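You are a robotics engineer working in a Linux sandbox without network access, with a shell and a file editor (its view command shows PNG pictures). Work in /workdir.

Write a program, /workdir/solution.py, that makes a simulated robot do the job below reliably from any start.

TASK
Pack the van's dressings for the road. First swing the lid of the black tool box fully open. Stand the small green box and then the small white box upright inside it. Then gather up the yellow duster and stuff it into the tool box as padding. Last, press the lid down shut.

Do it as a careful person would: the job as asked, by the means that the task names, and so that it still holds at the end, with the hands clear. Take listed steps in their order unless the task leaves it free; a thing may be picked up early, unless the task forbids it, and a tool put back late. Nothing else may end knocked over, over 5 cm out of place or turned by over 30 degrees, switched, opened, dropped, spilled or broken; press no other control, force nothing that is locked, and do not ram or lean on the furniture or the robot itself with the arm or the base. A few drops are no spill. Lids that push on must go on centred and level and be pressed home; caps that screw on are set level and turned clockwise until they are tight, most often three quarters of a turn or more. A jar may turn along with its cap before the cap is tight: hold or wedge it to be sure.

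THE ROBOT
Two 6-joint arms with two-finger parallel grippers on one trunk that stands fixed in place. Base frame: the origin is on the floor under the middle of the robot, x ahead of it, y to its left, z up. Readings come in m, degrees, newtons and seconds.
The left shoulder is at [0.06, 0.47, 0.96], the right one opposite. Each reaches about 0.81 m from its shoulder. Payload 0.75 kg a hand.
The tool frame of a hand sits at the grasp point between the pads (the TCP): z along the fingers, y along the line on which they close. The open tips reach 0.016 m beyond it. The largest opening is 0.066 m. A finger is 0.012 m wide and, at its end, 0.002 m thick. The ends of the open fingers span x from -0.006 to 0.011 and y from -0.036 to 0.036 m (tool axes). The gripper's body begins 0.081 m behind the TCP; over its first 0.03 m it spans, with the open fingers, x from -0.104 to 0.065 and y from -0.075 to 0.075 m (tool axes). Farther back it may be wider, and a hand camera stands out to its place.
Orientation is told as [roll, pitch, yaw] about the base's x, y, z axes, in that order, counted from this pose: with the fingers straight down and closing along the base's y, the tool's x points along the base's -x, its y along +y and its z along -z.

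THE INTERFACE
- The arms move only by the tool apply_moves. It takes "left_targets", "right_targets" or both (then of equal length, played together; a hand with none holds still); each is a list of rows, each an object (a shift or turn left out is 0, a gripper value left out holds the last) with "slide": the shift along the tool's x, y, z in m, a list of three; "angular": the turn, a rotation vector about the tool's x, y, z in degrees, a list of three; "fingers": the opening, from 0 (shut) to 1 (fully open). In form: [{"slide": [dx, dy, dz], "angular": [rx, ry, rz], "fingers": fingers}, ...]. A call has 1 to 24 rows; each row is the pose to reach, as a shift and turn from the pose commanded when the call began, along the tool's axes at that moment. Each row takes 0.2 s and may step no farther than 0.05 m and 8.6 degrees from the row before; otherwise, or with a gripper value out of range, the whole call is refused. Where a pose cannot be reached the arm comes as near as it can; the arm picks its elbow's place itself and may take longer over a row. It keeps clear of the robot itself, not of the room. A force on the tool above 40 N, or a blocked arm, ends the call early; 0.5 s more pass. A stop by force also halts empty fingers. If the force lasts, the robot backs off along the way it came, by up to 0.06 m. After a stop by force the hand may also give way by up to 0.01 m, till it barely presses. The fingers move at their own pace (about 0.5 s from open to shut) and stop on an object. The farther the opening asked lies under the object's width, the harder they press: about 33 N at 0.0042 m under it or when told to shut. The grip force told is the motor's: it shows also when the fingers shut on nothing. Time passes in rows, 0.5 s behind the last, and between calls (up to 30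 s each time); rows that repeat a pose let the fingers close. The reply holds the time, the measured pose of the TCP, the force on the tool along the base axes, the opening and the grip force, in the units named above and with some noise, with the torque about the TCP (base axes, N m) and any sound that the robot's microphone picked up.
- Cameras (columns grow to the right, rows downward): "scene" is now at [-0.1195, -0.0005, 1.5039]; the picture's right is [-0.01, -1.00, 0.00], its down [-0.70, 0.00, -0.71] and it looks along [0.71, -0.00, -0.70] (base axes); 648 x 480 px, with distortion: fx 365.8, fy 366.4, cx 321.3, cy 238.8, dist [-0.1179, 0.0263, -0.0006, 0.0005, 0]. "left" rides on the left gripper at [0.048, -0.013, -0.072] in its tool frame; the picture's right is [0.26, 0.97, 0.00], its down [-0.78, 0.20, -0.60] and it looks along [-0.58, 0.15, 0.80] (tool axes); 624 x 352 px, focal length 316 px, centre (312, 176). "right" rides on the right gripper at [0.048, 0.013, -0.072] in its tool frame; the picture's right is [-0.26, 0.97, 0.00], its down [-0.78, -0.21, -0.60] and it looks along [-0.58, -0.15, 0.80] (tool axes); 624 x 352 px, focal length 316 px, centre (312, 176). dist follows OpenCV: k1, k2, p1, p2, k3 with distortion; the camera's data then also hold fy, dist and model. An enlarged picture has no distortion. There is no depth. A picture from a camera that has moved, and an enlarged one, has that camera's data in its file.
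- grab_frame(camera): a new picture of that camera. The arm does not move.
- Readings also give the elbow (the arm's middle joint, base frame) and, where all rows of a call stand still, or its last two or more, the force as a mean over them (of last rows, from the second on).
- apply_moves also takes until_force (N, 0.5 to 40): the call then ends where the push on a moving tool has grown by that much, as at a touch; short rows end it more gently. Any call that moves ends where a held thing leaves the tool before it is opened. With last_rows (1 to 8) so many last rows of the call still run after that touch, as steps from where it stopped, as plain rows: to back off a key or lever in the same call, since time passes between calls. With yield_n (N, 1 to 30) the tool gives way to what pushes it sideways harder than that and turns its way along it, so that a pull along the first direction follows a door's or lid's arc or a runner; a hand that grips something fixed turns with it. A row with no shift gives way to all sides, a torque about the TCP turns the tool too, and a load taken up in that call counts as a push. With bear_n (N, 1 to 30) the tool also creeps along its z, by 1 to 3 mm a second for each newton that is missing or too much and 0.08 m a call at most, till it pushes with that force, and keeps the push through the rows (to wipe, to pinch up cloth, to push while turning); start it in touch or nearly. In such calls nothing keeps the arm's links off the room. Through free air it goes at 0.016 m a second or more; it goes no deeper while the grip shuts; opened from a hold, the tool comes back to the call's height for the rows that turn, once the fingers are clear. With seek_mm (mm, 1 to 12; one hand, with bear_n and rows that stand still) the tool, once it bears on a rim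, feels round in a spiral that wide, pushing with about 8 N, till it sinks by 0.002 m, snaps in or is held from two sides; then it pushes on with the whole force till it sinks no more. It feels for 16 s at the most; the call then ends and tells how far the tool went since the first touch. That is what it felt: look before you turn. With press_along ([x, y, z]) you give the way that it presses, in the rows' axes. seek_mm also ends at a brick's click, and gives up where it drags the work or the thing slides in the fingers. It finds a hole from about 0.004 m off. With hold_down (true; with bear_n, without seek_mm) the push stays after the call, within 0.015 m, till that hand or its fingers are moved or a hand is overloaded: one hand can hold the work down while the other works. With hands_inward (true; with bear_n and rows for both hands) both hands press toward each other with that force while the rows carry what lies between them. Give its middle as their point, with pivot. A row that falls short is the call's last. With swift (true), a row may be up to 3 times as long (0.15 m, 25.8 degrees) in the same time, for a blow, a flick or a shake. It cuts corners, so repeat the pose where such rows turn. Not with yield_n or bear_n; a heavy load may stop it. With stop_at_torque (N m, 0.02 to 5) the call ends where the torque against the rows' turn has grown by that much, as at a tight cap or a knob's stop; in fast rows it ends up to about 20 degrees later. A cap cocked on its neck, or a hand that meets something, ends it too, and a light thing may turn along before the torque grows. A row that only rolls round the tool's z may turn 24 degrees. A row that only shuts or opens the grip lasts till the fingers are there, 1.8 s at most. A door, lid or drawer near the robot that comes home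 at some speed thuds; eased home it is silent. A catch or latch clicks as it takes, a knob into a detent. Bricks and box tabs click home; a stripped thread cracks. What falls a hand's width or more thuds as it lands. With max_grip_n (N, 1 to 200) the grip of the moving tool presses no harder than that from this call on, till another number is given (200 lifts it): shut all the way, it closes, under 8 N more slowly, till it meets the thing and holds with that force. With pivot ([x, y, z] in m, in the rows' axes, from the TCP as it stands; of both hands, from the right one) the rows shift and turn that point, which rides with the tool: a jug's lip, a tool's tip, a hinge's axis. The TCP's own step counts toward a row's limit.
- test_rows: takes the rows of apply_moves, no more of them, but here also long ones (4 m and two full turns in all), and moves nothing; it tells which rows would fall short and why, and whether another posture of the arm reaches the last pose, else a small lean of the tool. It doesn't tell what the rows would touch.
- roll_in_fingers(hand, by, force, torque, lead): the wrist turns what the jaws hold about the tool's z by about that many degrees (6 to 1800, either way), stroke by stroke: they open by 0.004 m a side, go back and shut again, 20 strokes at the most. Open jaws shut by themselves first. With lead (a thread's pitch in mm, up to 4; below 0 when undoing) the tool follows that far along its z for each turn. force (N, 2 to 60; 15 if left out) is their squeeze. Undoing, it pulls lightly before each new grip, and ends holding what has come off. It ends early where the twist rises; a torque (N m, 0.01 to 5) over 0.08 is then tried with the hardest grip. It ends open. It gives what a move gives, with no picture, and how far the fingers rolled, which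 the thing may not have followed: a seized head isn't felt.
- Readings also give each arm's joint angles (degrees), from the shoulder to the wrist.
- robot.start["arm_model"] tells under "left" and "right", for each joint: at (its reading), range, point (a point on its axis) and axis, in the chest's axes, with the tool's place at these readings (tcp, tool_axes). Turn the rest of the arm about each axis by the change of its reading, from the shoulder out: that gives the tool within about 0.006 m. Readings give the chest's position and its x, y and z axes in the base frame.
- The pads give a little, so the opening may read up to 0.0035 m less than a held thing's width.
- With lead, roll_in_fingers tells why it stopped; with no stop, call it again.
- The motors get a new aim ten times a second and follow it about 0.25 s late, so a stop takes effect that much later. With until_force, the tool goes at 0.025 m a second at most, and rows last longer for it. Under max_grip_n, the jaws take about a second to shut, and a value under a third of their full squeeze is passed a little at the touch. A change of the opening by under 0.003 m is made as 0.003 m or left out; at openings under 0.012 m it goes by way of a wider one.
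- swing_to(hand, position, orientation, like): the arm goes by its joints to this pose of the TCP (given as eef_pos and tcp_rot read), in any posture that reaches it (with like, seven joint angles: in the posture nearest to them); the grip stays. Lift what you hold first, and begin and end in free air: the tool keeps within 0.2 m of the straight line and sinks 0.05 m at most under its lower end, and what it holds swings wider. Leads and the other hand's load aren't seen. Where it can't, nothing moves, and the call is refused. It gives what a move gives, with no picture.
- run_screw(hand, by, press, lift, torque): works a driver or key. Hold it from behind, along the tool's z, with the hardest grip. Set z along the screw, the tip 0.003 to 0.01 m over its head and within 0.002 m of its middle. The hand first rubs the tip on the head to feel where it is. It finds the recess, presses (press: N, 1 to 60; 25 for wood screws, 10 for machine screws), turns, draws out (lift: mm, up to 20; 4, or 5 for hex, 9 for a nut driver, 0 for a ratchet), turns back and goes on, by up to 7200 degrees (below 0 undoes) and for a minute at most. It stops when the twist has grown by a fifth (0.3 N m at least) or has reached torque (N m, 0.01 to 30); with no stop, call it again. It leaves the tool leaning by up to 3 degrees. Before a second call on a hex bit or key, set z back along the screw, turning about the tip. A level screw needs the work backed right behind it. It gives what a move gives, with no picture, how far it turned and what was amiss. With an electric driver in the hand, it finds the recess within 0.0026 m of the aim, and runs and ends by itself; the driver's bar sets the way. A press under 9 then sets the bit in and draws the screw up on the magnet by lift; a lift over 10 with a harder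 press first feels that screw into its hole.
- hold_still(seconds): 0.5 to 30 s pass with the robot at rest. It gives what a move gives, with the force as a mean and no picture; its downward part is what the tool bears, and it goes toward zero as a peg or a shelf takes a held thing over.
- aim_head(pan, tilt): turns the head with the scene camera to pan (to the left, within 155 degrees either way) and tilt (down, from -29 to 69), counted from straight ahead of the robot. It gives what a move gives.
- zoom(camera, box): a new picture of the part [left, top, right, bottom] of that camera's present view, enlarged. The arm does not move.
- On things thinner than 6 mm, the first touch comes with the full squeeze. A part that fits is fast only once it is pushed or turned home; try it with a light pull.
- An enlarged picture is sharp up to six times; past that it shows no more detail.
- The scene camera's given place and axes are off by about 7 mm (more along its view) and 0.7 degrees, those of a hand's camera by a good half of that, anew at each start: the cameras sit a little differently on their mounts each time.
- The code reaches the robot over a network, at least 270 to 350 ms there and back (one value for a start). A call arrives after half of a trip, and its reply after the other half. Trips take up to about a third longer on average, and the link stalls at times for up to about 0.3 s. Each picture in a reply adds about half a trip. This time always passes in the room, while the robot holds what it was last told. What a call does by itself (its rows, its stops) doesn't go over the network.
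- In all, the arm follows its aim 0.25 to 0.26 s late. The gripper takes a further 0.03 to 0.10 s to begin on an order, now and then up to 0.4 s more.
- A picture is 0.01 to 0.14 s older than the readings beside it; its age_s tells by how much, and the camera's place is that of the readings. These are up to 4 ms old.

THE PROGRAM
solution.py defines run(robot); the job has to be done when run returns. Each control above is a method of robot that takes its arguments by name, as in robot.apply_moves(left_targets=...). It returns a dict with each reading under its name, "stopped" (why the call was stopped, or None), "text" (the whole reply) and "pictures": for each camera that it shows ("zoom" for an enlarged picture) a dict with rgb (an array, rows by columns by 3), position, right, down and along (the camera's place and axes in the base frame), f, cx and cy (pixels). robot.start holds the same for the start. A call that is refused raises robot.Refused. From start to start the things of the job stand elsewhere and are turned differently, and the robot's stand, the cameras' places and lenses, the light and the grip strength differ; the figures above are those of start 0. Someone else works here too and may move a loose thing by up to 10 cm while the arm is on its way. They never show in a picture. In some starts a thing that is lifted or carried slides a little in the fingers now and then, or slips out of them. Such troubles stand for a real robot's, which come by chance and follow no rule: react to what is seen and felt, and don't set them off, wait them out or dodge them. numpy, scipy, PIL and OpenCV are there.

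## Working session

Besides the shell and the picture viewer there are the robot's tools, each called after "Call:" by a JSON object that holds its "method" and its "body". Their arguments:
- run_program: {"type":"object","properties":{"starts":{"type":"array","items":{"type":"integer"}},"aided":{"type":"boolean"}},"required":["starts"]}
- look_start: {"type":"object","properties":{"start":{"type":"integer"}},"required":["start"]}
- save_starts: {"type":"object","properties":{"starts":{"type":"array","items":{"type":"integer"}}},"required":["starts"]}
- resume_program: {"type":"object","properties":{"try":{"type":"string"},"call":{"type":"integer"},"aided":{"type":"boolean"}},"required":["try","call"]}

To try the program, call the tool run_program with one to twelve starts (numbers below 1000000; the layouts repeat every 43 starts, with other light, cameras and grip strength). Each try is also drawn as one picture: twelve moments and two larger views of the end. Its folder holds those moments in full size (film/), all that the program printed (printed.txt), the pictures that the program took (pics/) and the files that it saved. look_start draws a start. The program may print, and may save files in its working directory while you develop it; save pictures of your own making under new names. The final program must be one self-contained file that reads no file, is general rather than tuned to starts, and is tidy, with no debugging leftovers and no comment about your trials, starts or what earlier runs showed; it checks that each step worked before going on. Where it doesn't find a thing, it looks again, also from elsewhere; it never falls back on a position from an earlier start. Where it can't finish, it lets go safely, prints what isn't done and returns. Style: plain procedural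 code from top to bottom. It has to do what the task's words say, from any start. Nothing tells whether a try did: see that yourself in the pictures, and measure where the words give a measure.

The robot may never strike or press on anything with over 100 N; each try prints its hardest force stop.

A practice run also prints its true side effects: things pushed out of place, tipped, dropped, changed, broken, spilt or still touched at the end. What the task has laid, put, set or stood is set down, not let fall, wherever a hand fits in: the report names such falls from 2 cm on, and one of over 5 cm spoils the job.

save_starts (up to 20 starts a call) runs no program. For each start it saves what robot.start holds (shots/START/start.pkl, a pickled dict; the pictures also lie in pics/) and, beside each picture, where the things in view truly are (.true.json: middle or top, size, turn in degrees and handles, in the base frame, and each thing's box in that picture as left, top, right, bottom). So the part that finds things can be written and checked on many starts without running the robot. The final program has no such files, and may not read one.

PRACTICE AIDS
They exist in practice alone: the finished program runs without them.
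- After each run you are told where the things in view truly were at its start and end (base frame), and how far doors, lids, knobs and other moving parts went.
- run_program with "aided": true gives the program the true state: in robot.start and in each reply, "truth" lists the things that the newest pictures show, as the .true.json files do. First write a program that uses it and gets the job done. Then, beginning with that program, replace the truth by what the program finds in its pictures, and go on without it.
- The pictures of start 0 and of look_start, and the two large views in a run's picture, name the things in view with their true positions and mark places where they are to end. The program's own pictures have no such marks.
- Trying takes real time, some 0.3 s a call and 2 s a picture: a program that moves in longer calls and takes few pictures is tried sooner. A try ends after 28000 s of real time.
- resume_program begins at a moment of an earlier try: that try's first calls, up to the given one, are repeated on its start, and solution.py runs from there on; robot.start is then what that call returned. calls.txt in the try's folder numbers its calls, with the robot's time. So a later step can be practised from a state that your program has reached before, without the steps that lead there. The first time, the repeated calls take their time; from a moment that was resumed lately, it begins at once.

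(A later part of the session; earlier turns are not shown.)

```bash
cd /workdir; cat src/f_see.py
```

```text
# ---------------------------------------------------------------- measuring in pictures

EDGE_FACES = np.array([(a * np.eye(3)[i - 2], b * np.eye(3)[i - 1])
                       for i in range(3) for a in (-1, 1) for b in (-1, 1)])
EDGE_WAYS = np.repeat(np.eye(3), 4, 0)
UPRIGHT = np.eye(3)
LYING = {"green": [turn(0, np.pi / 2)], "white": [turn(0, np.pi / 2), turn(1, np.pi / 2)]}
MOVED = 0.15


def view_of(picture, mount=np.zeros(6)):
    """A picture with its camera's pose, set right by a shift and a turn along the camera's own axes."""
    axes = np.stack([picture[key] for key in ("right", "down", "along")], -1)
    return {**picture, "position": picture["position"] + axes @ mount[:3],
            "axes": axes @ Rotation.from_rotvec(mount[3:]).as_matrix()}


def project(view, points):
    x, y, z = np.moveaxis((np.float32(points) - np.float32(view["position"])) @ np.float32(view["axes"]), -1, 0)
    x, y = x / np.maximum(z, 0.01), y / np.maximum(z, 0.01)
    if "dist" in view:
        k1, k2, p1, p2 = map(float, view["dist"][:4])
        r = x * x + y * y
        bulge = 1 + r * (k1 + r * k2) + 2 * (p1 * y + p2 * x)
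        x, y = x * bulge + p2 * r, y * bulge + p1 * r
    return float(view["cx"]) + float(view["f"]) * x, float(view["cy"]) + float(view.get("fy", view["f"])) * y


def sample(view, image, points):
    """The image's values at points of the room; not a number where they lie outside it."""
    u, v = (np.float32(c).reshape(len(points), -1) for c in project(view, points))
    values = cv2.remap(np.asarray(image, np.float32), u, v, cv2.INTER_LINEAR, borderValue=(np.nan,) * 4)
    return values.reshape(points.shape[:-1] + image.shape[2:])


def pixels_per_metre(view, point):
    return view["f"] / max((point - view["position"]) @ view["axes"][:, 2], 0.08)


def blur(image, pixels):
    return cv2.GaussianBlur(np.float32(image), (0, 0), max(pixels, 0.5))


def wipe(image, pixels):
    """The image without its dark specks and lines of up to that radius."""
    return cv2.morphologyEx(image, cv2.MORPH_CLOSE,
                            cv2.getStructuringElement(cv2.MORPH_ELLIPSE, (2 * max(round(pixels), 1) + 1,) * 2))


def balanced(view):
    """The logarithms of red, green and blue, counted from the picture's white."""
    levels = np.log(blur(view["rgb"], 0.5) + 10)
    whiteness = levels.min(-1) - np.ptp(levels, axis=-1)
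    return levels - np.median(levels[whiteness >= np.percentile(whiteness, 88)], 0)


def unlike_black(view):
    """An image that is 0 on black things and 1 on light, blue or green ones."""
    levels = balanced(view)
    colour = np.maximum(blur(levels[..., 1:].max(-1) - levels[..., 0], 1) - 0.08, 0)
    return wipe(np.clip((levels.max(-1) + 4 * colour + 1.05) / 0.7, 0, 1), 2)


def pale_yellow(view):
    red, green, blue = np.moveaxis(blur(balanced(view), 1), -1, 0)
    return (np.abs(red - green - 0.05) < 0.11) & (np.abs(green - blue - 0.6) < 0.3) & (green > -1.5)


def edge_points(view, cuboids, reach, radius=0.0, count=12):
    """For rows of cuboids with rounded edges: points just inside and just outside each edge,
    each edge's apparent length, and how many of its two faces are turned to the camera."""
    centres, frames, half = cuboids
    first, second = EDGE_FACES[:, 0], EDGE_FACES[:, 1]
    radius = np.reshape(radius, (-1, 1))
    middles, ways = (first + second) * (half - radius), EDGE_WAYS * half
    eye = (view["position"] - centres)[:, None] @ frames - middles
    a, b = (eye * first).sum(-1, keepdims=True), (eye * second).sum(-1, keepdims=True)
    outward = np.sign(a) * (a * second - b * first) / np.hypot(a, b)
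    to_room = np.swapaxes(frames, -1, -2)
    runs = np.float32(np.linspace(-0.85, 0.85, count)[:, None] * (ways @ to_room)[:, :, None])
    inner, outer = (runs + np.float32(centres[:, None] + (middles + (radius + s) * outward) @ to_room)[:, :, None]
                    for s in (-reach, reach))
    lengths = 2 * ways.sum(-1) * np.hypot(a, b)[..., 0] / np.linalg.norm(eye, axis=-1)
    return inner, outer, lengths, (a[..., 0] > 0) * 1 + (b[..., 0] > 0)


def first_hit(view, cuboids, points):
    """What part of the way to each point a ray from the camera goes before it meets the cuboid."""
    centres, frames, half = (np.float32(part) for part in cuboids)
    eye = (np.float32(view["position"]) - centres)[..., None, :] @ frames
    rays = (np.float32(points) - np.float32(view["position"])).reshape(len(points), -1, 3) @ frames + 1e-9
    middle, span = -eye / rays, half / np.abs(rays)
    enter, leave = (functools.reduce(pick, np.moveaxis(middle + s * span, -1, 0))
                    for pick, s in ((np.maximum, -1), (np.minimum, 1)))
    return np.where((enter < leave) & (leave > 0), enter, np.inf).reshape(points.shape[:-1])


def outline_score(view, image, cuboids, reach, radius=0.0, count=12, beside=None):
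    """The length of outline along which the image rises outwards, less a part of the rest."""
    inner, outer, lengths, faces = edge_points(view, cuboids, reach, radius, count)
    support = np.nan_to_num(sample(view, image, outer) - sample(view, image, inner) - 0.2)
    if beside is not None:
        support *= np.isinf(first_hit(view, (*beside[:2], beside[2] + 0.006), outer))
    return (support.mean(-1) * lengths * (faces == 1)).sum(-1)


def peaks(trials, scores, apart, count):
    """The best trials that differ from each other."""
    found = []
    for _ in range(count):
        found.append(trials[np.argmax(scores)])
        scores = np.where(np.all(np.abs(trials - found[-1]) < apart, -1), -np.inf, scores)
    return found


def refine(score, guess, spread, rounds):
    """Climb to a score's peak by drawing trials round the best ones so far."""
    rng = np.random.default_rng(0)
    shape = np.diag(spread) ** 2
    for _ in range(rounds):
        trials = rng.multivariate_normal(guess, shape, 160)
        best = trials[np.argsort(-score(trials))[:16]]
        shape = 0.3 * shape + 0.7 * (best - guess).T @ (best - guess) / len(best)
        guess = best.mean(0)
    return guess, score(guess[None])[0]


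def mount_score(view, image, reach, mounts):
    """How well the deck's outline fits a picture if the camera is off by each of these shifts and turns."""
    undo = view["axes"] @ Rotation.from_rotvec(-mounts[:, 3:]).as_matrix() @ view["axes"].T
    centres = view["position"] + apply(undo, DECK_MIDDLE - view["position"] - mounts[:, :3] @ view["axes"].T)
    return (outline_score(view, image, (centres, undo, DECK_HALF), reach, count=60)
            - 0.002 * ((mounts / MOUNT_ERROR) ** 2).sum(-1))


def camera_mount(view):
    """How the scene camera is off its given pose, from the robot's own deck."""
    mount, levels = np.zeros(6), balanced(view)
    for reach, spread in ((0.012, 1), (0.003, 0.5)):
        image = blur(levels.max(-1) - levels.min(-1) / 2, 0.6 * reach * pixels_per_metre(view, DECK_MIDDLE))
        mount = refine(functools.partial(mount_score, view, image, reach), mount, spread * MOUNT_ERROR, 25)[0]
    return mount


def table_back(view):
    """The x of the table's far edge, where its light top ends."""
    x, y = np.meshgrid(np.arange(0.15, 1.0, 0.001), np.arange(-0.45, -0.1, 0.01), indexing="ij")
    levels = sample(view, balanced(view)[..., 1], np.stack([x, y, 0 * x + TABLE_Z], -1))
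    light = np.nan_to_num(np.clip((levels + 1.3) / 0.8, 0, 1))
    top = ndimage.uniform_filter1d(light, 301, 0, mode="constant", origin=150)
    fall = np.maximum(light[:-8] - light[8:], 0) * top[:-8] ** 8
    return x[np.argmax(blur(fall, 2).sum(1)), 0]


def box_cuboids(trials):
    """Tub and lid of tool boxes given as rows of (x, y, yaw, lid angle)."""
    feet = np.column_stack([trials[:, :2], np.full(len(trials), TABLE_Z)])
    frames = turn(2, trials[:, 2])
    lids = frames @ turn(0, -trials[:, 3])
    tub, lid = (np.array([*(BOX_HALF + 0.0015), height / 2]) for height in (BOX_HEIGHT, LID_DEPTH + 0.003))
    return ((feet + UP * tub[2], frames, tub),
            (feet + apply(frames, HINGE) + apply(lids, [0, -HINGE[1], lid[2]]), lids, lid))


def box_score(view, image, reach, trials):
    tub, lid = box_cuboids(trials)
    rise = EDGE_FACES[:, :, 2].sum(-1)
    return (outline_score(view, image, tub, reach, 0.014 * (rise <= 0), beside=lid)
            + outline_score(view, image, lid, reach, 0.012 * (rise >= 0), beside=tub)
            - np.abs(trials[:, 3] - np.clip(trials[:, 3], 0, LID_OPEN + 0.05)))


def fit_box(view, trials):
    """The tool box that best fits a picture's dark outline, from rough trials, and its score."""
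    scale = pixels_per_metre(view, np.array([*trials[:, :2].mean(0), TABLE_Z + BOX_HEIGHT]))
    rough, fair, fine = (functools.partial(box_score, view, blur(unlike_black(view), 0.6 * reach * scale), reach)
                         for reach in (0.022, 0.008, 0.003))
    scores = np.concatenate([rough(part) for part in np.array_split(trials, len(trials) // 2000 + 1)])
    spread = np.array([0.015, 0.015, 0.08, 0.1])
    fits = [refine(fair, guess, spread, 7) for guess in peaks(trials, scores, 5 * spread, 5)]
    return refine(fine, max(fits, key=lambda fit: fit[1])[0], 0.25 * spread, 12)


def carton_images(view, name, scale):
    """The picture with its print wiped off and the named carton's marks as a fourth colour,
    and how much the surroundings of each place look like that carton."""
    levels = balanced(view)
    plain = wipe(levels, 0.002 * scale)
    red, green, blue = np.moveaxis(levels, -1, 0)
    paint = np.clip((np.minimum(green - red, 2 * (green - blue)) - 0.15) / 0.2, 0, 1) * (green > -2.1)
    paper = (plain[..., 1] > -1.1) & (np.ptp(plain, axis=-1) < 0.25)
    ink = np.clip((plain[..., 1] - green - 0.05) / 0.2, 0, 1) * paper
    near_paint, near_ink = np.minimum(3 * blur(paint, 0.008 * scale), 1), np.minimum(9 * blur(ink, 0.005 * scale), 1)
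    if name == "green":
        near_ink *= np.minimum(3 * blur(near_paint, 0.01 * scale), 1)
        return np.dstack([plain, paint]), np.maximum(near_paint, near_ink)
    return np.dstack([plain, ink]), near_ink * blur(paper, 0.002 * scale) - near_paint


def carton_cuboids(size, trials):
    """Cartons given as rows of (x, y, z, yaw, lean about x, lean about y)."""
    return trials[:, :3], turn(0, trials[:, 4]) @ turn(1, trials[:, 5]) @ turn(2, trials[:, 3]), size / 2


def carton_likeness(view, likeness, size, trials):
    centres, frames, half = carton_cuboids(size, trials)
    inside = 0.7 * half * np.array(list(itertools.product((-1, 0, 1), repeat=3)))
    return np.nan_to_num(sample(view, likeness, centres[:, None] + inside @ np.swapaxes(frames, -1, -2))).mean(-1)


def carton_score(view, plain, likeness, size, reach, trials):
    """How well cartons' edges and faces match a picture; parts behind dark things count a little."""
    inner, outer, lengths, faces = edge_points(view, carton_cuboids(size, trials), reach)
    inner, outer = (sample(view, plain, points).reshape(-1, 12, 3, 4, 4).mean(-2) for points in (inner, outer))
    step = np.tanh(np.abs(outer - inner)[..., :3].mean(-1) / 0.12) - outer[..., 3] * (faces == 1)[..., None]
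    hidden = ~(inner[..., 1] > -1.7) | np.isnan(step)
    weights = lengths * (faces > 0)
    edges = (np.where(hidden, 0.3, step).mean(-1) * weights).sum(-1) / weights.sum(-1)
    afloat = trials[:, 2] - size[2] / 2 - ground(trials[:, 0])
    doubt = (afloat / 0.1) ** 2 + (trials[:, 4:] ** 2).sum(-1)
    return 0.5 * edges + 0.5 * carton_likeness(view, likeness, size, trials) - doubt


def surprise(known, trials):
    """What speaks against cartons that are not where one was last known to be, given as (x, y, yaw)."""
    if known is None:
        return MOVED
    moved, turned = np.linalg.norm(trials[:, :2] - known[:2], axis=-1), np.sin(trials[:, 3] - known[2])
    return np.minimum(0.05 * ((moved / 0.02) ** 2 + (turned / 0.25) ** 2), MOVED)


def fit_carton(view, name, lie, last, point, span, loose):
    """The carton, lying in that way, which best fits a picture within a span of a point, and its score.
    A loose fit lets it lean and float, as it seems to do for a hand's camera."""
    size, known = np.abs(lie) @ CARTONS[name], None
    scale = pixels_per_metre(view, point)
    plain, likeness = carton_images(view, name, scale)
    rough, fine = (functools.partial(carton_score, view, blur(plain, 0.5 * reach * scale), likeness, size, reach)
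                   for reach in (0.004, 0.0016))
    x, y = grid(*(middle + np.linspace(-span, span, 2 * round(span / 0.01) + 1) for middle in point[:2]))
    places = np.column_stack([x, y, ground(x) + size[2] / 2, 0 * x, 0 * x, 0 * x])
    x, y, yaw = grid(np.linspace(-0.018, 0.018, 7), np.linspace(-0.018, 0.018, 7), rad(np.arange(0, 180, 15)))
    likely = peaks(places, carton_likeness(view, likeness, size, places), 0.03, 4) + [places[len(places) // 2]]
    trials = np.vstack([place + np.column_stack([x, y, 0 * x, yaw, 0 * x, 0 * x]) for place in likely])
    guesses = peaks(trials, rough(trials), [0.008, 0.008, 0.02, 0.3, 1, 1], 5)
    if last is not None and last["axes"][2] @ lie[2] > 0.9:
        known = np.array([*last["centre"][:2], np.arctan2(*(last["axes"] @ lie[0])[1::-1])])
        guesses += peaks(trials, rough(trials) - surprise(known, trials), 0, 1)
        guesses.append(np.array([*last["centre"], known[2], 0, 0]))
    spread = np.array([0.004, 0.004, 0.006 * loose, 0.1, 0.04 * loose, 0.04 * loose])
    fit, score = max((refine(lambda rows: fine(rows) - surprise(known, rows), guess, spread, 10) for guess in guesses),
                     key=lambda fit: fit[1])
    top = fit[:3] + carton_cuboids(size, fit[None])[1][0, :, 2] * size[2] / 2
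    yaw = fit[3] + np.pi * (known is not None and np.cos(fit[3] - known[2]) < 0)
    return {"centre": top - UP * size[2] / 2, "axes": turn(2, yaw) @ lie, "size": CARTONS[name]}, score


# ---------------------------------------------------------------- looking

def look(job, camera):
    picture = call(job, "grab_frame", camera=camera)["pictures"][camera]
    return view_of(picture, job["mount"] * (camera == "scene"))


def zoom_on(job, point, span):
    """An enlarged scene picture round a point, which spans about that length from top to bottom."""
    whole = np.array(job["view"]["rgb"].shape[1::-1])
    half = whole / 2 * min(span * pixels_per_metre(job["view"], point) / whole[1], 1)
    middle = np.clip(project(job["view"], point), half, whole - half)
    reply = call(job, "zoom", camera="scene", box=[round(v) for v in (*(middle - half), *(middle + half))])
    return view_of(reply["pictures"]["zoom"], job["mount"])


def find_box(job):
    """Search the whole table for the tool box, turning the head if it is not in sight."""
    for pan, tilt in ((0, 50), (0, 42), (20, 50), (-20, 50)):
        call(job, "aim_head", pan=pan, tilt=tilt)
        view = job["view"] = look(job, "scene")
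        job["back"] = table_back(view)
        trials = np.stack(grid(job["back"] - np.arange(0.06, 0.34, 0.03), np.arange(-0.45, 0.6, 0.03), HEADINGS,
                               [0, LID_POISED, LID_OPEN]), -1)
        dark = sample(view, blur(unlike_black(view), 12), box_cuboids(trials)[0][0]) < 0.7
        fit, score = fit_box(view, trials[dark]) if dark.any() else (None, 0)
        if score > 0.15:
            job["box"], job["lid"] = fit[:3], fit[3]
            return
    raise Failed("the tool box is not in sight")


def see_box(job):
    """Measure the tool box and its lid anew. What stands in the box has moved along with it."""
    before = job["box"]
    near = np.linspace(-0.12, 0.12, 9)
    trials = np.stack(grid(before[0] + near, before[1] + near, before[2] + rad([-30, -15, 0, 15, 30]),
                           rad(np.arange(0, 106, 15))), -1)
    fit, score = fit_box(zoom_on(job, box_point(job["box"], 0.15 * UP), 0.68), trials)
    if score > 0.1:
        job["box"], job["lid"] = fit[:3], min(fit[3], LID_OPEN)
    else:
        find_box(job)
    for carton in job["cartons"].values():
        if in_box(before, carton["centre"]):
            carton["centre"] = box_point(job["box"], in_box_frame(before, carton["centre"]))
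            carton["axes"] = turn(2, job["box"][2] - before[2]) @ carton["axes"]


def hidden_by_box(job, view, points):
    tub, lid = box_cuboids(np.array([[*job["box"], job["lid"]]]))
    return np.minimum(first_hit(view, tub, points), first_hit(view, lid, points)) < 1


def wide_places(job):
    """Points round which a few enlarged scene pictures cover the table and the deck."""
    return ([np.array([job["back"] - TABLE_DEPTH / 2, y, TABLE_Z + 0.04]) for y in (-0.3, 0.1, 0.5)]
            + [DECK_MIDDLE + (0.1, y, 0.04) for y in (-0.18, 0.18)])


def close_places(job):
    """Points all over the table for a hand's camera, first those that the tool box hides most."""
    x, y = grid(job["back"] - np.array([0.09, 0.27]), np.arange(-0.5, 0.7, 0.16))
    points = np.stack([x, y, 0 * x + TABLE_Z + 0.04], -1)
    around = points[:, None] + np.stack(grid(*[np.linspace(-0.08, 0.08, 5)] * 2, [0]), -1)
    outside = ~in_box(job["box"], around)
    hidden = hidden_by_box(job, job["view"], around.reshape(1, -1, 3)).reshape(outside.shape)
    return list(points[np.argsort(-(hidden * (0.2 + outside)).sum(-1), kind="stable")])


def measure_carton(job, name, view, point, by_hand):
    """Note where a picture shows the carton, standing or lying. False if it is not plain to see.
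    A hand's camera is aimed less truly than the head's, so its answer is blended with the last one."""
    last = job["cartons"].get(name)
    carton, score = fit_carton(view, name, UPRIGHT, last, point, 0.15 if by_hand else 0.24, by_hand)
    for lie in LYING[name] if score > 0.3 else []:
        lying, lying_score = fit_carton(view, name, lie, last, carton["centre"], 0.05, by_hand)
        if lying_score - 0.04 > score:
            carton, score = lying, lying_score - 0.04
    inside = carton["centre"] + carton_balls(carton["size"])[:, :3] @ carton["axes"].T
    if score < 0.55 or not by_hand and hidden_by_box(job, view, inside[None]).mean() > 0.5:
        return False
    if by_hand and last is not None and (miss := np.linalg.norm(last["centre"] - carton["centre"])) < 0.025:
        carton["centre"] += (last["centre"] - carton["centre"]) * 0.006 / max(miss, 0.012)
    job["cartons"][name] = carton
    return True


def spot_carton(job, name, point):
    return measure_carton(job, name, zoom_on(job, point, 0.36), point, by_hand=False)


def find_duster(job):
    """The middle of what lies of the duster on the table or the deck, or None."""
    view = look(job, "scene")
    x, y = np.meshgrid(np.arange(0, job["back"], 0.005), np.arange(-0.6, 0.9, 0.005), indexing="ij")
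    points = np.stack([x, y, ground(x)], -1)
    borne = (x > job["back"] - TABLE_DEPTH) | (x < DECK_MIDDLE[0] + DECK_HALF[0])
    cloth = (sample(view, pale_yellow(view), points) > 0.5) & borne & ~hidden_by_box(job, view, points)
    labels, count = ndimage.label(ndimage.binary_opening(cloth, iterations=2))
    patch = max((points[labels == k + 1] for k in range(count)), key=len, default=[])
    if len(patch) < 100:
        return None
    return patch[np.argmin(np.linalg.norm(patch - patch.mean(0), axis=-1))]


def cloth_at_box(job, view):
    """Where a picture shows the duster, in the plane of the tool box's rim: low inside, and on or over the rim."""
    x, y = np.meshgrid(*(np.arange(-half - 0.05, half + 0.05, 0.004) for half in BOX_HALF), indexing="ij")
    points = box_point(job["box"], np.stack([x, y, 0 * x + BOX_HEIGHT], -1))
    rays = points - view["position"]
    inside = in_box(job["box"], points, 0.008) & in_box(job["box"], points - 0.03 * rays / rays[..., 2:], 0.008)
    cloth = ndimage.binary_opening(sample(view, pale_yellow(view), points) > 0.5)
    cloth = ndimage.binary_propagation(ndimage.binary_erosion(cloth, iterations=3), mask=cloth)
    return points[cloth & inside], points[cloth & ~inside]


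def survey(job):
    call(job, "aim_head", pan=0, tilt=68)
    job["mount"] = camera_mount(look(job, "scene"))
    find_box(job)
    see_box(job)
    for name in CARTONS:
        spot_carton(job, name, wide_places(job)[0])
```

```bash
cd /workdir; cat src/g_steps.py; ls dev; cat dev/mk.sh dev/wrap.py dev/dbg.py
```

```text
# ---------------------------------------------------------------- getting about

def attempts(job, count, what):
    """Count the tries at a step; later ones choose their poses with more variety."""
    for attempt in range(count):
        job["variety"] = 0.003 * attempt
        yield attempt
    raise Failed(what)


def park(job, sides=SHOULDER, lid_angles=()):
    """Send arms home, clear of the lid also at angles to which it may have swung."""
    blocks = obstacles(job) + [b for angle in lid_angles for b in lid_blocks(job["box"], angle)]
    for side in sides:
        if not any(stride(job[side]["q"], HOME) < 0.01 or travel(job, side, HOME, blocks) for _ in range(4)):
            raise Failed(f"the {side} arm is held back")


def approach(job, plan, opening, alone=True, **options):
    """Bring the plan's arm to its first pose, as a rule with the other arm out of the way."""
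    if not fits(job, plan):
        return False
    side = plan["side"]
    if alone:
        park(job, [OTHER[side]])
    if abs(opening - job[side]["opening"]) > 0.002:
        set_fingers(job, side, opening)
    if not travel(job, side, joints_for(side, *plan["poses"][0]), **options):
        return False
    settle(job, side)
    return True


def shift_box(job, distance):
    plan = plan_box_shift(job, distance)
    if approach(job, plan, 0.0):
        slide_through(job, plan["side"], plan["poses"][1:], 0.008)
        back = shifted(plan["poses"][-1], (-0.035 * np.sign(distance), 0, 0))
        slide_through(job, plan["side"], [back, shifted(back, 0.05 * UP)])
        job["box"][0] += distance
    park(job)
    see_box(job)


# ---------------------------------------------------------------- opening the lid

def lid_overlap(job):
    """How far the fully open lid would reach into the pegboard."""
    corners = [(s * x, y, LID_DEPTH + z) for s in (-1, 1) for x, y, z in ((0.197, LID_REACH, 0), (0.07, 0.117, 0.033))]
    return lid_point(job["box"], LID_OPEN, corners)[:, 0].max() - job["back"] - 0.02


def open_lid(job):
    """Push the lid past its balance, and draw the box nearer if the pegboard holds the lid back."""
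    for attempt in attempts(job, 6, "the lid is not fully open"):
        overlap, before = lid_overlap(job), job["box"][0]
        lacking = max(overlap, 0.11 * (LID_OPEN - job["lid"])) if overlap > -0.012 else 0
        if job["lid"] < rad(80) or job["lid"] < rad(95) and lacking == 0:
            plan = plan_lid_push(job, np.linspace(job["lid"], max(rad(86 + 3 * attempt), job["lid"] + rad(12)), 3))
            if approach(job, plan, 0.0):
                slide_through(job, plan["side"], plan["poses"][1:], 0.014)
                slide_through(job, plan["side"], plan["poses"][::-1], 0.035)
            park(job, lid_angles=[rad(87), LID_OPEN])
            see_box(job)
        elif lacking > 0.005 and job["drawn"] < 0.04:
            shift_box(job, -lacking - 0.012)
            job["drawn"] += before - job["box"][0]
        else:
            job["lid"] = LID_OPEN
            return


# ---------------------------------------------------------------- the cartons

def views_of(job, point, count):
    """Bring a hand's camera to different places over a point, and yield a picture from each."""
    sights = []
    for _ in range(count):
        plan = plan_look(job, point, sights)
        if approach(job, plan, WIDEST):
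            sights.append(plan["poses"][0][1] @ SIGHT)
            yield look(job, plan["side"])


def peer_at(job, name, point, count=1):
    """Look for a carton near a point from close by, and once more if it is off the middle of the picture."""
    if not any(measure_carton(job, name, view, point, by_hand=True) for view in views_of(job, point, count)):
        return False
    found = job["cartons"][name]["centre"]
    return np.linalg.norm(found - point) < 0.03 or any(
        measure_carton(job, name, view, found, by_hand=True) for view in views_of(job, found, 2))


def find_carton(job, name):
    """Look for a carton where it was last seen, then everywhere: from the head, then from close by."""
    park(job)
    see_box(job)
    last = [job["cartons"][name]["centre"]] if name in job["cartons"] else []
    if not (any(spot_carton(job, name, point) or peer_at(job, name, point, 3) for point in last)
            or any(park(job) or spot_carton(job, name, point) for point in wide_places(job))
            or any(peer_at(job, name, point) for point in close_places(job))):
        raise Failed(f"the {name} box is not in sight")
    if abs(job["cartons"][name]["axes"][2, 1]) > 0.9:
        raise Failed(f"the {name} box lies flat, too wide for the fingers")


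def holds_carton(job, side):
    return 0.033 < grip_width(job, side) < 0.047


def pick_pose(carton, pick):
    return grip_poses(carton_top(carton), carton["axes"], pick["point"], pick["axes"])


def take_carton(job, name, pick):
    """Look at the carton from close by, grip it and lift it a little."""
    side, planned = pick["side"], pick_pose(job["cartons"][name], pick)
    if not (approach(job, {**pick, "poses": [shifted(planned, own=LOOK)]}, pick["opening"])
            and measure_carton(job, name, look(job, side), job["cartons"][name]["centre"], by_hand=True)):
        return False
    pose = pick_pose(job["cartons"][name], pick)
    twist = Rotation.from_matrix(pose[1].T @ planned[1]).magnitude()
    if np.linalg.norm(pose[0] - planned[0]) > 0.03 or twist > rad(15):
        return False
    before = shifted(pose, own=(0, 0, -0.045))
    reach(job, side, before)
    settle(job, side)
    if reach(job, side, shifted(pose, own=(0, 0, -0.012)), 0.008) and reach(job, side, pose, 0.008):
        settle(job, side)
        set_fingers(job, side, 0.0, max_grip_n=12)
        if holds_carton(job, side):
            reach(job, side, shifted(pose, 0.04 * UP))
        if holds_carton(job, side):
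            return True
    set_fingers(job, side, pick["opening"])
    reach(job, side, before)
    return False


def stand_carton(job, name, plan):
    """Carry the held carton to its place, set it down by feel, let go and rise.
    It stays in the hand if it comes to rest too high, on something else."""
    side, pick, pose = plan["side"], plan["pick"], plan["poses"][-1]
    balls = carton_balls(CARTONS[name])
    balls[:, :3] = (balls[:, :3] - UP * CARTONS[name][2] / 2 - pick["point"]) @ pick["held"]
    if not (approach(job, plan, 0.0, blocks=obstacles(job, [name]), load={"balls": balls, "hangs": False}, pace=0.025)
            and holds_carton(job, side)):
        return
    if all(reach(job, side, shifted(pose, height * UP), 0.012) for height in (0.06, 0.028)):
        bear(job, side, -UP, 3, 16)
        take_over(job, side)
        if pose_now(job, side)[0][2] < pose[0][2] + 0.02:
            set_fingers(job, side, RELEASE)
            job["cartons"][name] = plan["carton"]
    reach(job, side, plan["poses"][0])


def set_down(job, name, plan):
    """Stand the held carton down; if that fails, look at the box again and choose a place anew."""
    side = plan["side"]
    for _ in attempts(job, 4, f"the {name} box cannot be set down"):
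        stand_carton(job, name, plan)
        if not holds_carton(job, side):
            return
        see_box(job)
        tried = carton_top(plan["carton"])
        on_deck = plan["carton"]["centre"][2] < TABLE_Z
        tops, frames, cost = deck_spots(name, side, plan["pick"]) if on_deck else box_spots(job, name)
        cost = cost + 0.02 * (np.linalg.norm(tops - tried, axis=-1) < 0.04)
        plan = {**plan, **plan_placing(job, side, name, (tops, frames, cost), [plan["pick"]])}


def pack_carton(job, name):
    for _ in attempts(job, 8, f"the {name} box does not stand in the tool box"):
        plan = plan_transfer(job, name)
        if fits(job, plan) and take_carton(job, name, plan["pick"]):
            set_down(job, name, plan)
        find_carton(job, name)
        if in_box(job["box"], job["cartons"][name]["centre"]) and upright(job["cartons"][name]):
            return


# ---------------------------------------------------------------- the duster

CLOTH = {"balls": np.array([(0, 0, -0.06, 0.035), (0, 0, -0.12, 0.04), (0, 0, -0.18, 0.035)]), "hangs": True}


def holds_cloth(job, side):
    return grip_width(job, side) > 0.0008


def take_duster(job, plan, force):
    """Press the open fingertips on the cloth, pinch up a fold and lift it till it hangs."""
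    if not approach(job, plan, WIDEST):
        return False
    side, (above, touch) = plan["side"], plan["poses"][:2]
    slide_through(job, side, [shifted(touch, 0.008 * UP)])
    bear(job, side, -UP, force, 10)
    job[side]["opening"] = 0.0
    bear(job, side, -UP, force, 7, max_grip_n=200)
    take_over(job, side)
    if holds_cloth(job, side):
        slide_through(job, side, plan["poses"][2:], 0.02)
        return True
    reach(job, side, shifted(touch, 0.015 * UP))
    set_fingers(job, side, WIDEST)
    reach(job, side, above)
    return False


def lower_duster(job, plan):
    """Let the hanging cloth come to rest over the box, lower it in and let go."""
    side = plan["side"]
    for _ in attempts(job, 4, "the duster cannot be brought over the tool box"):
        if approach(job, plan, 0.0, load=CLOTH, pace=0.025):
            break
    call(job, "hold_still", seconds=1)
    slide_through(job, side, plan["poses"][1:], 0.012)
    set_fingers(job, side, 0.03)
    slide_through(job, side, plan["poses"][-2:0:-1], 0.015)


def fetch_duster(job, point, force):
    """Carry the duster from a point into the box, with the arm that has the most room for it."""
    lifts = [plan_duster_lift(job, side, point) for side in SHOULDER]
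    plans = [(lift, plan_duster_drop(job, lift["side"])) for lift in lifts if fits(job, lift)]
    if plans:
        lift, drop = max(plans, key=lambda pair: pair[0]["score"] + pair[1]["score"])
        if fits(job, drop) and take_duster(job, lift, force):
            lower_duster(job, drop)
            job["padded"] = drop["poses"][-1][0]


def check_duster(job):
    """Whether the duster is seen in the box, and a point where it hangs over the rim, if there is one."""
    point = np.array([*job.get("padded", job["box"])[:2], TABLE_Z + BOX_HEIGHT])
    seen = False
    for view in itertools.chain([zoom_on(job, point, 0.6)], views_of(job, point, 2)):
        inside, astray = cloth_at_box(job, view)
        seen |= len(inside) > 60
        if len(astray) > 12:
            return seen, astray[np.argmin(np.linalg.norm(astray - np.median(astray, 0), axis=-1))]
    return seen, None


def tuck_in(job, point):
    plan = plan_tuck(job, point)
    if approach(job, plan, 0.0):
        slide_through(job, plan["side"], plan["poses"][1:], 0.012)
        reach(job, plan["side"], plan["poses"][0])


def pack_duster(job):
    for attempt in attempts(job, 10, "the duster is not all in the tool box"):
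        park(job)
        see_box(job)
        point = find_duster(job)
        if point is not None:
            fetch_duster(job, point, min(20 + 3 * attempt, 29))
            continue
        seen, astray = check_duster(job)
        if astray is not None:
            tuck_in(job, astray)
        elif seen:
            return


# ---------------------------------------------------------------- shutting the lid

def draw_lid(job, plan):
    """Pinch the lid and turn it almost to its balance, bearing down a little so that the box stays."""
    side, poses = plan["side"], plan["poses"]
    reach(job, side, poses[1], 0.015)
    settle(job, side)
    set_fingers(job, side, 0.0, max_grip_n=20)
    way = [shifted(pose, -0.005 * UP) for pose in poses[1:4]]
    for _ in range(4):
        if grip_width(job, side) < 0.002:
            break
        slide_through(job, side, way, 0.014)
        see_box(job)
        if abs(job["lid"] - LID_HELD) < rad(2.5):
            return True
        shift = lid_point(job["box"], LID_HELD, (0, 0.16, 0)) - lid_point(job["box"], job["lid"], (0, 0.16, 0))
        way = [shifted(tool_pose(side, job[side]["q"]), shift)]
    return False


def lower_lid(job):
    """Push the lid past its balance from behind. Where no finger fits there, one hand first draws it
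    forward for the other, and leaves before it falls: a falling lid would catch on the fingers."""
    push = plan_lid_push(job, np.linspace(job["lid"], min(LID_FALLS, job["lid"] - rad(15)), 4))
    pinch = max((plan_lid_pinch(job, side) for side in SHOULDER), key=lambda plan: plan["score"])
    if push["room"] > min(0.015, pinch["room"]) or job["lid"] < rad(85):
        ready = approach(job, push, 0.0)
    elif ready := approach(job, pinch, RELEASE):
        holder = pinch["side"]
        ready = draw_lid(job, pinch)
        push = plan_lid_push(job, np.linspace(job["lid"], LID_FALLS, 3), holder)
        ready = ready and approach(job, push, 0.0, alone=False)
        set_fingers(job, holder, RELEASE)
        reach(job, holder, shifted(tool_pose(holder, job[holder]["q"]), -0.005 * UP, (0, 0, -0.06)))
        park(job, [holder], [LID_OPEN])
    if ready:
        slide_through(job, push["side"], push["poses"][1:], 0.016)
        job["lid"] = 0.0


def press_lid(job, force):
    plan = plan_lid_press(job)
    if not approach(job, plan, 0.0):
        return False
    side, (above, touch) = plan["side"], plan["poses"]
    slide_through(job, side, [shifted(touch, 0.004 * UP)], 0.012)
    bear(job, side, -UP, force, 18)
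    take_over(job, side)
    slide_through(job, side, [above])
    return job["clicked"]


def shut_lid(job):
    job["clicked"], force = False, 18
    stood = job["box"][0] + job["drawn"]
    for _ in attempts(job, 8, "the lid is not pressed shut"):
        park(job)
        see_box(job)
        if job["lid"] > rad(25):
            lower_lid(job)
        elif job["drawn"] > 0:
            shift_box(job, np.clip(stood - job["box"][0], 0, 0.05) + 0.008)
            job["drawn"] = 0
        elif press_lid(job, 10 if job["clicked"] else force):
            return
        else:
            force = 30


# ---------------------------------------------------------------- the job

def let_go(job, side):
    """Set down whatever the hand holds, right below it, and open the fingers."""
    if job[side]["opening"] == 0 and holds_cloth(job, side):
        position, axes = pose_now(job, side)
        for _ in range(4):
            bear(job, side, -UP, 3, 24)
        take_over(job, side)
        set_fingers(job, side, RELEASE)
        slide_through(job, side, [(position, axes)])


def run(robot):
    job = {"robot": robot, "reply": robot.start, "left": {"opening": WIDEST}, "right": {"opening": WIDEST},
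           "mount": np.zeros(6), "cartons": {}, "drawn": 0.0, "clicked": False, "variety": 0.0,
           "random": np.random.default_rng(0)}
    try:
        for side in SHOULDER:
            take_over(job, side)
        survey(job)
        open_lid(job)
        for name in CARTONS:
            find_carton(job, name)
        job["end"] = choose_end(job)
        for name in CARTONS:
            pack_carton(job, name)
        pack_duster(job)
        shut_lid(job)
        park(job)
    except Failed as failure:
        print("Not done:", failure)
        for side in SHOULDER:
            let_go(job, side)
a.jpg
aided.py
base0.py
cloth.py
data.py
dbg.py
dusterlooks.py
edit.py
exp1.py
exp2.py
exp3.py
f1.py
f10.py
f11.py
f12.py
f13.py
f14.py
f2.py
f3.py
f4.py
f5.py
f6.py
f7.py
f8.py
f9.py
kin0.py
lay.py
lidonly.py
mk.sh
noduster.py
o1.txt
o2.txt
p1.py
p10.py
p11.py
p12.py
p13.py
p14.py
p15.py
p16.py
p2.py
p3.py
p4.py
p5.py
p6.py
p7.py
p8.py
p9.py
q1.py
q2.py
q3.py
q4.py
q5.py
rep.py
s1.jpg
s2.jpg
s3.jpg
sheet.py
showlog.py
summ.py
t1.py
t2.py
t3.py
t4.py
t5.py
t6.py
t7.py
t8.py
wrap.py
#!/bin/bash
cd /workdir; cat src/[a-g]_*.py dev/dbg.py dev/wrap.py "$@" > solution.py; python3 -m pyflakes solution.py 2>/dev/null | grep -v "redefinition\|multiple imports" | head; python3 -c "import ast;ast.parse(open('solution.py').read())"
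def _wrap(name):
    f = globals()[name]
    def g(job, *a, **k):
        t = time.process_time(); r = f(job, *a, **k)
        if isinstance(r, dict): note(name, *[x for x in a if isinstance(x, str)], r.get('side'), 'room', r['room'], 'pick', r.get('pick', {}).get('room'), 'cpu %.1f' % (time.process_time() - t))
        elif name == 'cloth_at_box': note(name, len(r[0]), len(r[1]), in_box_frame(job['box'], np.median(r[1], 0)) if len(r[1]) else '')
        elif not (name in ('travel', 'reach') and r): note(name, *[x for x in a if isinstance(x, str)], '->', r)
        return r
    globals()[name] = g
for _n in 'plan_lid_push plan_lid_pinch plan_lid_press plan_box_shift plan_duster_lift plan_tuck plan_look choose_end take_carton take_duster press_lid draw_lid travel reach find_duster lid_overlap cloth_at_box measure_carton'.split(): _wrap(_n)
_take = take_carton
def take_carton(job, name, pick):
    note('TAKE', name, pick['side'], 'room', pick['room']); return _take(job, name, pick)
_stand = stand_carton
def stand_carton(job, name, plan):
    note('STAND', name, 'room', plan['room'], plan['carton']['centre']); return _stand(job, name, plan)
_lower = lower_duster
def lower_duster(job, plan):
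    note('DROP room', plan['room'], in_box_frame(job['box'], plan['poses'][-1][0])); return _lower(job, plan)
_fitc = fit_carton
def fit_carton(view, name, lie, *a):
    c, s = _fitc(view, name, lie, *a)
    note('fit', name, 'up' if lie[2, 2] > .9 else 'lying', c['centre'], '%.0f' % np.degrees(np.arctan2(c['axes'][1, 0], c['axes'][0, 0])), '%.2f' % s); return c, s
_fitb = fit_box
def fit_box(view, trials):
    f, s = _fitb(view, trials); note('fitbox', f[:2], '%.1f lid %.1f  %.2f' % (*np.degrees(f[2:]), s)); return f, s
_run = run
def run(robot):
    try: _run(robot)
    finally: print(*_NOTES, sep='\n')


# ---- development only
import pickle, time
_LOG = []
_call = call
def call(job, control, **arguments):
    r = _call(job, control, **arguments)
    d = {k: v for k, v in r.items() if k != 'pictures'}
    side = arguments.get('hand') or ('left' if 'left_targets' in arguments else 'right' if 'right_targets' in arguments else None)
    d.update(tag=control, side=side, args={k: v for k, v in arguments.items() if 'targets' not in k},
             want={s: job[s].get('q') for s in ('left', 'right')}, slack={s: job[s].get('slack') for s in ('left', 'right')},
             trim={s: job[s].get('trim') for s in ('left', 'right')}, note=list(_NOTES), cpu=time.process_time(),
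             rows=len(arguments.get(f'{side}_targets', [])),
             world=pickle.loads(pickle.dumps({k: job.get(k) for k in ('box', 'lid', 'cartons', 'back')})))
    _NOTES.clear()
    _LOG.append(d)
    pickle.dump(_LOG, open('log.pkl', 'wb'))
    if 'truth' in r: job['truth'] = r['truth']
    return r
_NOTES = []
def note(*a):
    _NOTES.append(' '.join(str(np.round(x, 3)) if isinstance(x, (float, np.ndarray, np.floating)) else str(x) for x in a))
def use_truth(job):
    T = {}
    for t in job.get('truth') or job['robot'].start['truth']:
        if t['name'] == 'tool box' and 'centre' not in t: continue
        T[t['name']] = t
    if 'tool box' in T: b = T['tool box']; job['box'] = np.array([b['centre'][0], b['centre'][1], rad(b['yaw'])])
    if 'tool box lid' in T: job['lid'] = rad(T['tool box lid']['now'])
    if 'van duster' in T and 'back' not in job: job['back'] = T['van duster']['centre'][0] + 0.182
    for n, k in (('green', 'bandage box'), ('white', 'gauze box')):
        if k in T: job['cartons'][n] = {'centre': np.array(T[k]['centre']), 'axes': turn(2, rad(T[k]['yaw'])), 'size': CARTONS[n]}
    return T
```

```bash
cd /workdir; cat dev/q1.py dev/q5.py dev/rep.py dev/p10.py dev/f10.py dev/edit.py; ls runs; ls runs/021_* | head -40
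```

```text
from lay import *
from data import *
import re,sys,time
S=load_src()
def cases():
    out=[]
    for run in sorted(glob.glob('/workdir/runs/0[12]*_*')):
        if not os.path.exists(run+'/log.pkl') or int(run.split('/')[-1][:3])<14: continue
        L=pickle.load(open(run+'/log.pkl','rb'))
        fs=[f for f in sorted(glob.glob(run+'/pics/*.png')) if '/000_' not in f]
        idx=[i for i,e in enumerate(L) if e['tag'] in('zoom','grab_frame')]
        T={}; Ts=[]
        for e in L:
            T={**T,**{t['name']:t for t in e.get('truth',[]) if 'centre' in t}}; Ts.append(T)
        if not Ts[-1]: continue
        for f,i in zip(fs,idx):
            if i+1>=len(L): continue
            m=[n for n in L[i+1]['note'] if re.match('fit (green|white) up',n)]
            if not m: continue
            name=m[0].split()[1]
            out.append(dict(run=run,f=f,name=name,hand=L[i]['tag']!='zoom',world=L[i]['world'],T=Ts[i],note=m[0],first=fs[0]))
    return out
def mount_of(c):
    f=c['run']+'/mount.npy'
    if not os.path.exists(f): np.save(f,S.camera_mount(S.view_of(loadpic(c['first']))))
    return np.load(f)
def yaw(k): return np.degrees(np.arctan2(k['axes'][1,1],k['axes'][0,1]))
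def err(k,t):
    d=(k['centre']-t['centre'])@t['axes']*1e3
    return '[%3d %3d %3d] %3d'%(*d,(yaw(k)-yaw(t)+90)%180-90)
if __name__=='__main__':
    _f=S.fit_carton; sc=[]
    def fc(*a):
        r=_f(*a); sc.append('%.2f'%r[1]); return r
    S.fit_carton=fc
    for c in cases():
        if sys.argv[1]=='hand' and not c['hand'] or sys.argv[1]=='zoom' and c['hand']: continue
        t=truth_world(c['T'].values(),S)['cartons'].get(c['name'])
        if t is None: continue
        job=pickle.loads(pickle.dumps(c['world'])); last=job['cartons'].get(c['name'])
        if last is not None and (last['size'][2]<.05 or np.linalg.norm(last['centre']-t['centre'])>.03): last={**t,'centre':t['centre']+[.004,-.004,0]}; job['cartons'][c['name']]=last
        v=S.view_of(loadpic(c['f']),mount_of(c)*(not c['hand']))
        ray=v['axes'][:,2]; P=v['position']+ray*(0.92-v['position'][2])/ray[2]
        point=last['centre'] if c['hand'] and last is not None else t['centre']+[.02,.03,0] if c['hand'] else P
        if not c['hand'] and np.abs(P-t['centre'])[:2].max()>.2: continue
        sc.clear(); t0=time.process_time(); ok=S.measure_carton(job,c['name'],v,point,c['hand'])
        el=np.degrees(np.arcsin(-(t['centre']-v['position'])[2]/np.linalg.norm(t['centre']-v['position'])))
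        k=job['cartons'].get(c['name'])
        print(c['run'][-11:],c['f'][-13:-4].split('/')[-1],c['name'],'el%2d'%el,'prior',err(last,t) if last else '      -      ','->',(err(k,t)+(' LYING' if k['axes'][2,2]<.9 else '')) if ok else 'no',*sc,'%.1fs'%(time.process_time()-t0),flush=True)
from q1 import *
import cv2
def draw(v,im,k,col):
    import itertools
    C=np.array(list(itertools.product((-1,1),repeat=3)))
    P=k['centre']+(C*k['size']/2)@k['axes'].T; u,w=S.project(v,P)
    for i in range(8):
        for j in range(i):
            if np.abs(C[i]-C[j]).sum()==2: cv2.line(im,(int(u[i]),int(w[i])),(int(u[j]),int(w[j])),col,1,cv2.LINE_AA)
if __name__=='__main__':
  ims=[]
  for c in cases():
    if not any(re.search(a,c['f']) for a in sys.argv[1:]): continue
    t=truth_world(c['T'].values(),S)['cartons'].get(c['name']); job=pickle.loads(pickle.dumps(c['world'])); last=job['cartons'].get(c['name'])
    v=S.view_of(loadpic(c['f']),mount_of(c)*(not c['hand']))
    im=v['rgb'].copy(); draw(v,im,t,(0,255,0))
    ok=S.measure_carton(job,c['name'],v,last['centre'] if last else t['centre'],c['hand'])
    if ok: draw(v,im,job['cartons'][c['name']],(255,0,0))
    cv2.putText(im,c['f'][-32:],(4,16),0,.5,(255,0,255),1)
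    ims.append(cv2.resize(im,(624,352)) if c['hand'] else cv2.copyMakeBorder(cv2.resize(im,(474,352)),0,0,0,150,0))
  ims+=[ims[0]*0]*(-len(ims)%3)
  cv2.imwrite('/tmp/s.jpg',cv2.resize(np.vstack([np.hstack(ims[i:i+3]) for i in range(0,len(ims),3)])[:,:,::-1],None,fx=.85,fy=.85,interpolation=cv2.INTER_AREA))
import pickle,sys,re,glob,os,cv2,numpy as np
from lay import *
S=load_src('a','b'); ims=[]
for r in sys.argv[1:]:
    L=pickle.load(open(r+'/log.pkl','rb')); T={}; notes=[]; tilt={}; box0=None; moved=0; errs=[]
    fs=iter([f for f in sorted(glob.glob(r+'/pics/*.png')) if '/000_' not in f]); pic=None; cl=[]; F=0; ev=[]; prev={}
    for i,d in enumerate(L):
        for n in d['note']:
            notes.append(n)
            if n.startswith('cloth_at_box'): cl.append(pic)
        if d['tag'] in('zoom','grab_frame'): pic=next(fs,None)
        for t in d.get('truth',[]):
            if 'centre' in t: T[t['name']]=t
        if 'tool box' in T:
            b=np.array([*T['tool box']['centre'][:2],np.radians(T['tool box']['yaw'])]); box0=b if box0 is None else box0; moved=max(moved,np.linalg.norm((b-box0)[:2]))
        if d.get('stopped'): ev.append('%d:%s'%(i+1,d['stopped'][:40]))
        if 'heard' in d.get('text',''): ev.append('%d:%s'%(i+1,re.search('heard: (.*)',d['text']).group(1)))
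        for s in('left','right'):
            if s+'_wrist_force' in d and d['side']==s: F=max(F,np.linalg.norm(d[s+'_wrist_force']))
    line=r[-13:].split('/')[-1]+' L%d'%(int(r.split('start')[-1])%43)
    if T:
        for k in('bandage box','gauze box'):
            t=T[k]; line+=' %s%s t%d'%(k[0],(S.in_box_frame(b,np.array(t['centre']))*1e3).round().astype(int),t['tilt'])
        c=S.in_box_frame(b,np.array(T['van duster']['corners'])); line+=' cloth max%s'%(np.abs(c).max(0)*1e3).round().astype(int)
        line+=' box moved %d/%d'%(moved*1e3,np.linalg.norm((b-box0)[:2])*1e3)
    print(line,'F%d'%F,'cpu%d'%L[-1]['cpu'],*ev)
    short=[]
    for n in notes:
        w=n.split()
        if w[0] in('TAKE','STAND'): short.append('%s%s%d'%(w[0][0],w[1][0],float(w[w.index('room')+1])*1e3))
        elif w[0]=='DROP': short.append('D%d'%(float(w[2])*1e3))
        elif w[0]=='cloth_at_box': short.append('c%s/%s'%(w[1],w[2]))
        elif w[-1]=='False' : short.append('!'+w[0])
        elif w[0]=='plan_tuck': short.append('TUCK%d'%(float(w[3])*1e3))
        elif w[0] in('draw_lid','press_lid','plan_box_shift','lid_overlap'): short.append({'draw_lid':'draw','press_lid':'press','plan_box_shift':'shift','lid_overlap':'o'}[w[0]])
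    print('    ',*short, open(r+'/printed.txt').read()[-100:].strip() if 'Not done' in open(r+'/printed.txt').read() else '')
    row=[cv2.resize(cv2.imread(f),(330,210)) for f in cl[-3:]]; row+=[np.zeros((210,330,3),np.uint8)]*(3-len(row)); row=np.hstack(row)
    cv2.putText(row,line[:16],(4,16),0,.55,(0,0,255),2); ims.append(row)
ims+=[ims[0]*0]*(len(ims)%2)
cv2.imwrite('/tmp/s.jpg',cv2.resize(np.vstack([np.hstack(ims[i:i+2]) for i in range(0,len(ims),2)]),None,fx=.8,fy=.8,interpolation=cv2.INTER_AREA))
from p6 import *
for i in range(int(sys.argv[1]),60,2):
    c=loadpic(f'/workdir/shots/{i}/pics/000_scene.png'); w=truth_world(things_of(i),S); v=S.view_of(c); t=time.time()
    S.call=lambda *a,**k:{'pictures':{'scene':c}}
    job={'mount':np.zeros(6)}; sc=[]
    if not hasattr(S,'_fb'): S._fb=S.fit_box
    def fb(*a): r=S._fb(*a); sc.append(r[1]); return r
    S.fit_box=fb
    S.find_box(job); e=np.array([*job['box'],job['lid']])-[*w['box'],w['lid']]; e[2]=(e[2]+np.pi)%(2*np.pi)-np.pi
    d=S.find_duster(job); cs=[]
    for n in S.CARTONS:
        k,s=S.fit_carton(v,n,S.CARTONS[n],S.table_places(job)[0],.24,False); cs.append('%3.0f/%.2f'%(np.linalg.norm(k['centre']-w['cartons'][n]['centre'])*1e3,s))
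    print('%2d'%i,'back %3.0f'%((job['back']-w['back'])*1e3),(e*[1e3,1e3,57.3,57.3]).round(0).astype(int),'%.2f'%sc[0],'duster',((d-w['duster'])[:2]*1e3).astype(int),*cs,flush=True)
from lay import *
import sys,time
S=load_src('a','b','c','e'); globals().update({k:v for k,v in S.__dict__.items() if k[0]!='_'})
TRUE={}
def world(i):
    w=truth_world(things_of(i),S); w['variety']=0; w['random']=np.random.default_rng(0); w['lid']=LID_OPEN
    if i in (11,30): w['box'][0]-=.037
    return w
def d(p,w):
    if 'side' not in p: return '      none      '
    z=p['poses'][-1][1][:,2]; l=in_box_frame(w['box'],p['poses'][-1][0])
    return '%s%3d t%2d x%4d z%3d'%(p['side'][0],max(-99,p['room']*1000),np.degrees(np.arccos(-z[2])),l[0]*1e3*w['end'],l[2]*1e3)
if __name__=='__main__':
  import pickle
  out={}
  for i in map(int,sys.argv[2:]):
    w=world(i); w['end']=choose_end(w); line='%2d e%2d'%(i,w['end'])
    for n in w['cartons']:
        p=plan_transfer(w,n)
        if 'side' in p:
            line+=' |%s %s pk%3d pl%3d %s x%4d'%(n[0],p['side'][0],p['pick']['room']*1e3,p['room']*1e3,'deck' if p['ends'] is not p['carton'] else '    ',in_box_frame(w['box'],p['ends']['centre'])[0]*1e3*w['end'])
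            w['cartons'][n]=p['ends']
        else: line+=' | none'
    p=plan_duster_drop(w,'left'); line+=' || '+d(p,w); lf=plan_duster_lift(w,'left',w['duster']); line+=' lift %d'%(lf['room']*1e3)
    CLOTH={"balls": np.array([(0, 0, -0.06, 0.035), (0, 0, -0.12, 0.04), (0, 0, -0.18, 0.035)]), "hangs": True}
    room=lambda q: clearance('left',q,obstacles(w)+arm_blocks('right',HOME),0.0,CLOTH)
    a,b=joints_for('left',*lf['poses'][-1]),joints_for('left',*p['poses'][0]); path=plan_path(a,b,room)
    line+=' ends %d %d '%tuple(room(np.array([a,b]))*1e3)+('NO PATH' if path is None else 'min %d len %.2f'%(room(np.vstack([between(x,y,.01) for x,y in zip(path,path[1:])])).min()*1e3,sum(stride(x,y) for x,y in zip(path,path[1:]))))
    out[i]=w
    print(line,flush=True)
  pickle.dump(out,open(sys.argv[1],'wb'))
import re
def sub(f,a,b):
    f='/workdir/src/'+f
    s=open(f).read(); assert s.count(a)==1,(f,a,s.count(a)); open(f,'w').write(s.replace(a,b))
def func(f,name,new):
    f='/workdir/src/'+f
    s=open(f).read()
    i=s.index('def '+name+'('); m=re.search(r'\n\n\n(?=\S)',s[i:]); j=i+m.start()+1 if m else len(s)
    if not new.strip(): open(f,'w').write(s[:i]+s[j+2:]); return
    open(f,'w').write(s[:i]+new.strip('\n')+'\n'+s[j:])
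002_start1
005_start2
005_start30
005_start6
006_start30
006_start6
007_start16
008_start19
009_start30
010_start19
011_start19
011_start2
011_start6
012_start19
012_start2
013_start0
013_start16
013_start23
013_start26
013_start30
013_start31
013_start33
013_start42
013_start6
013_start8
014_start44
014_start49
014_start66
014_start73
015_start59
015_start66
015_start73
015_start85
016_start63
016_start66
016_start73
016_start85
017_start63
017_start66
017_start73
017_start85
018_start59
018_start66
018_start73
018_start85
019_start43
019_start44
019_start49
019_start73
020_start51
020_start73
020_start86
020_start90
021_start45
021_start48
021_start54
021_start69
021_start77
021_start83
021_start85
021_start92
runs/021_start45:
calls.txt
film
film.png
log.pkl
mount.npy
pics
printed.txt
solution.py

runs/021_start48:
calls.txt
film
film.png
log.pkl
mount.npy
pics
printed.txt
solution.py

runs/021_start54:
calls.txt
film
film.png
log.pkl
pics
printed.txt
solution.py

runs/021_start69:
calls.txt
film
film.png
log.pkl
mount.npy
pics
printed.txt
solution.py

runs/021_start77:
```

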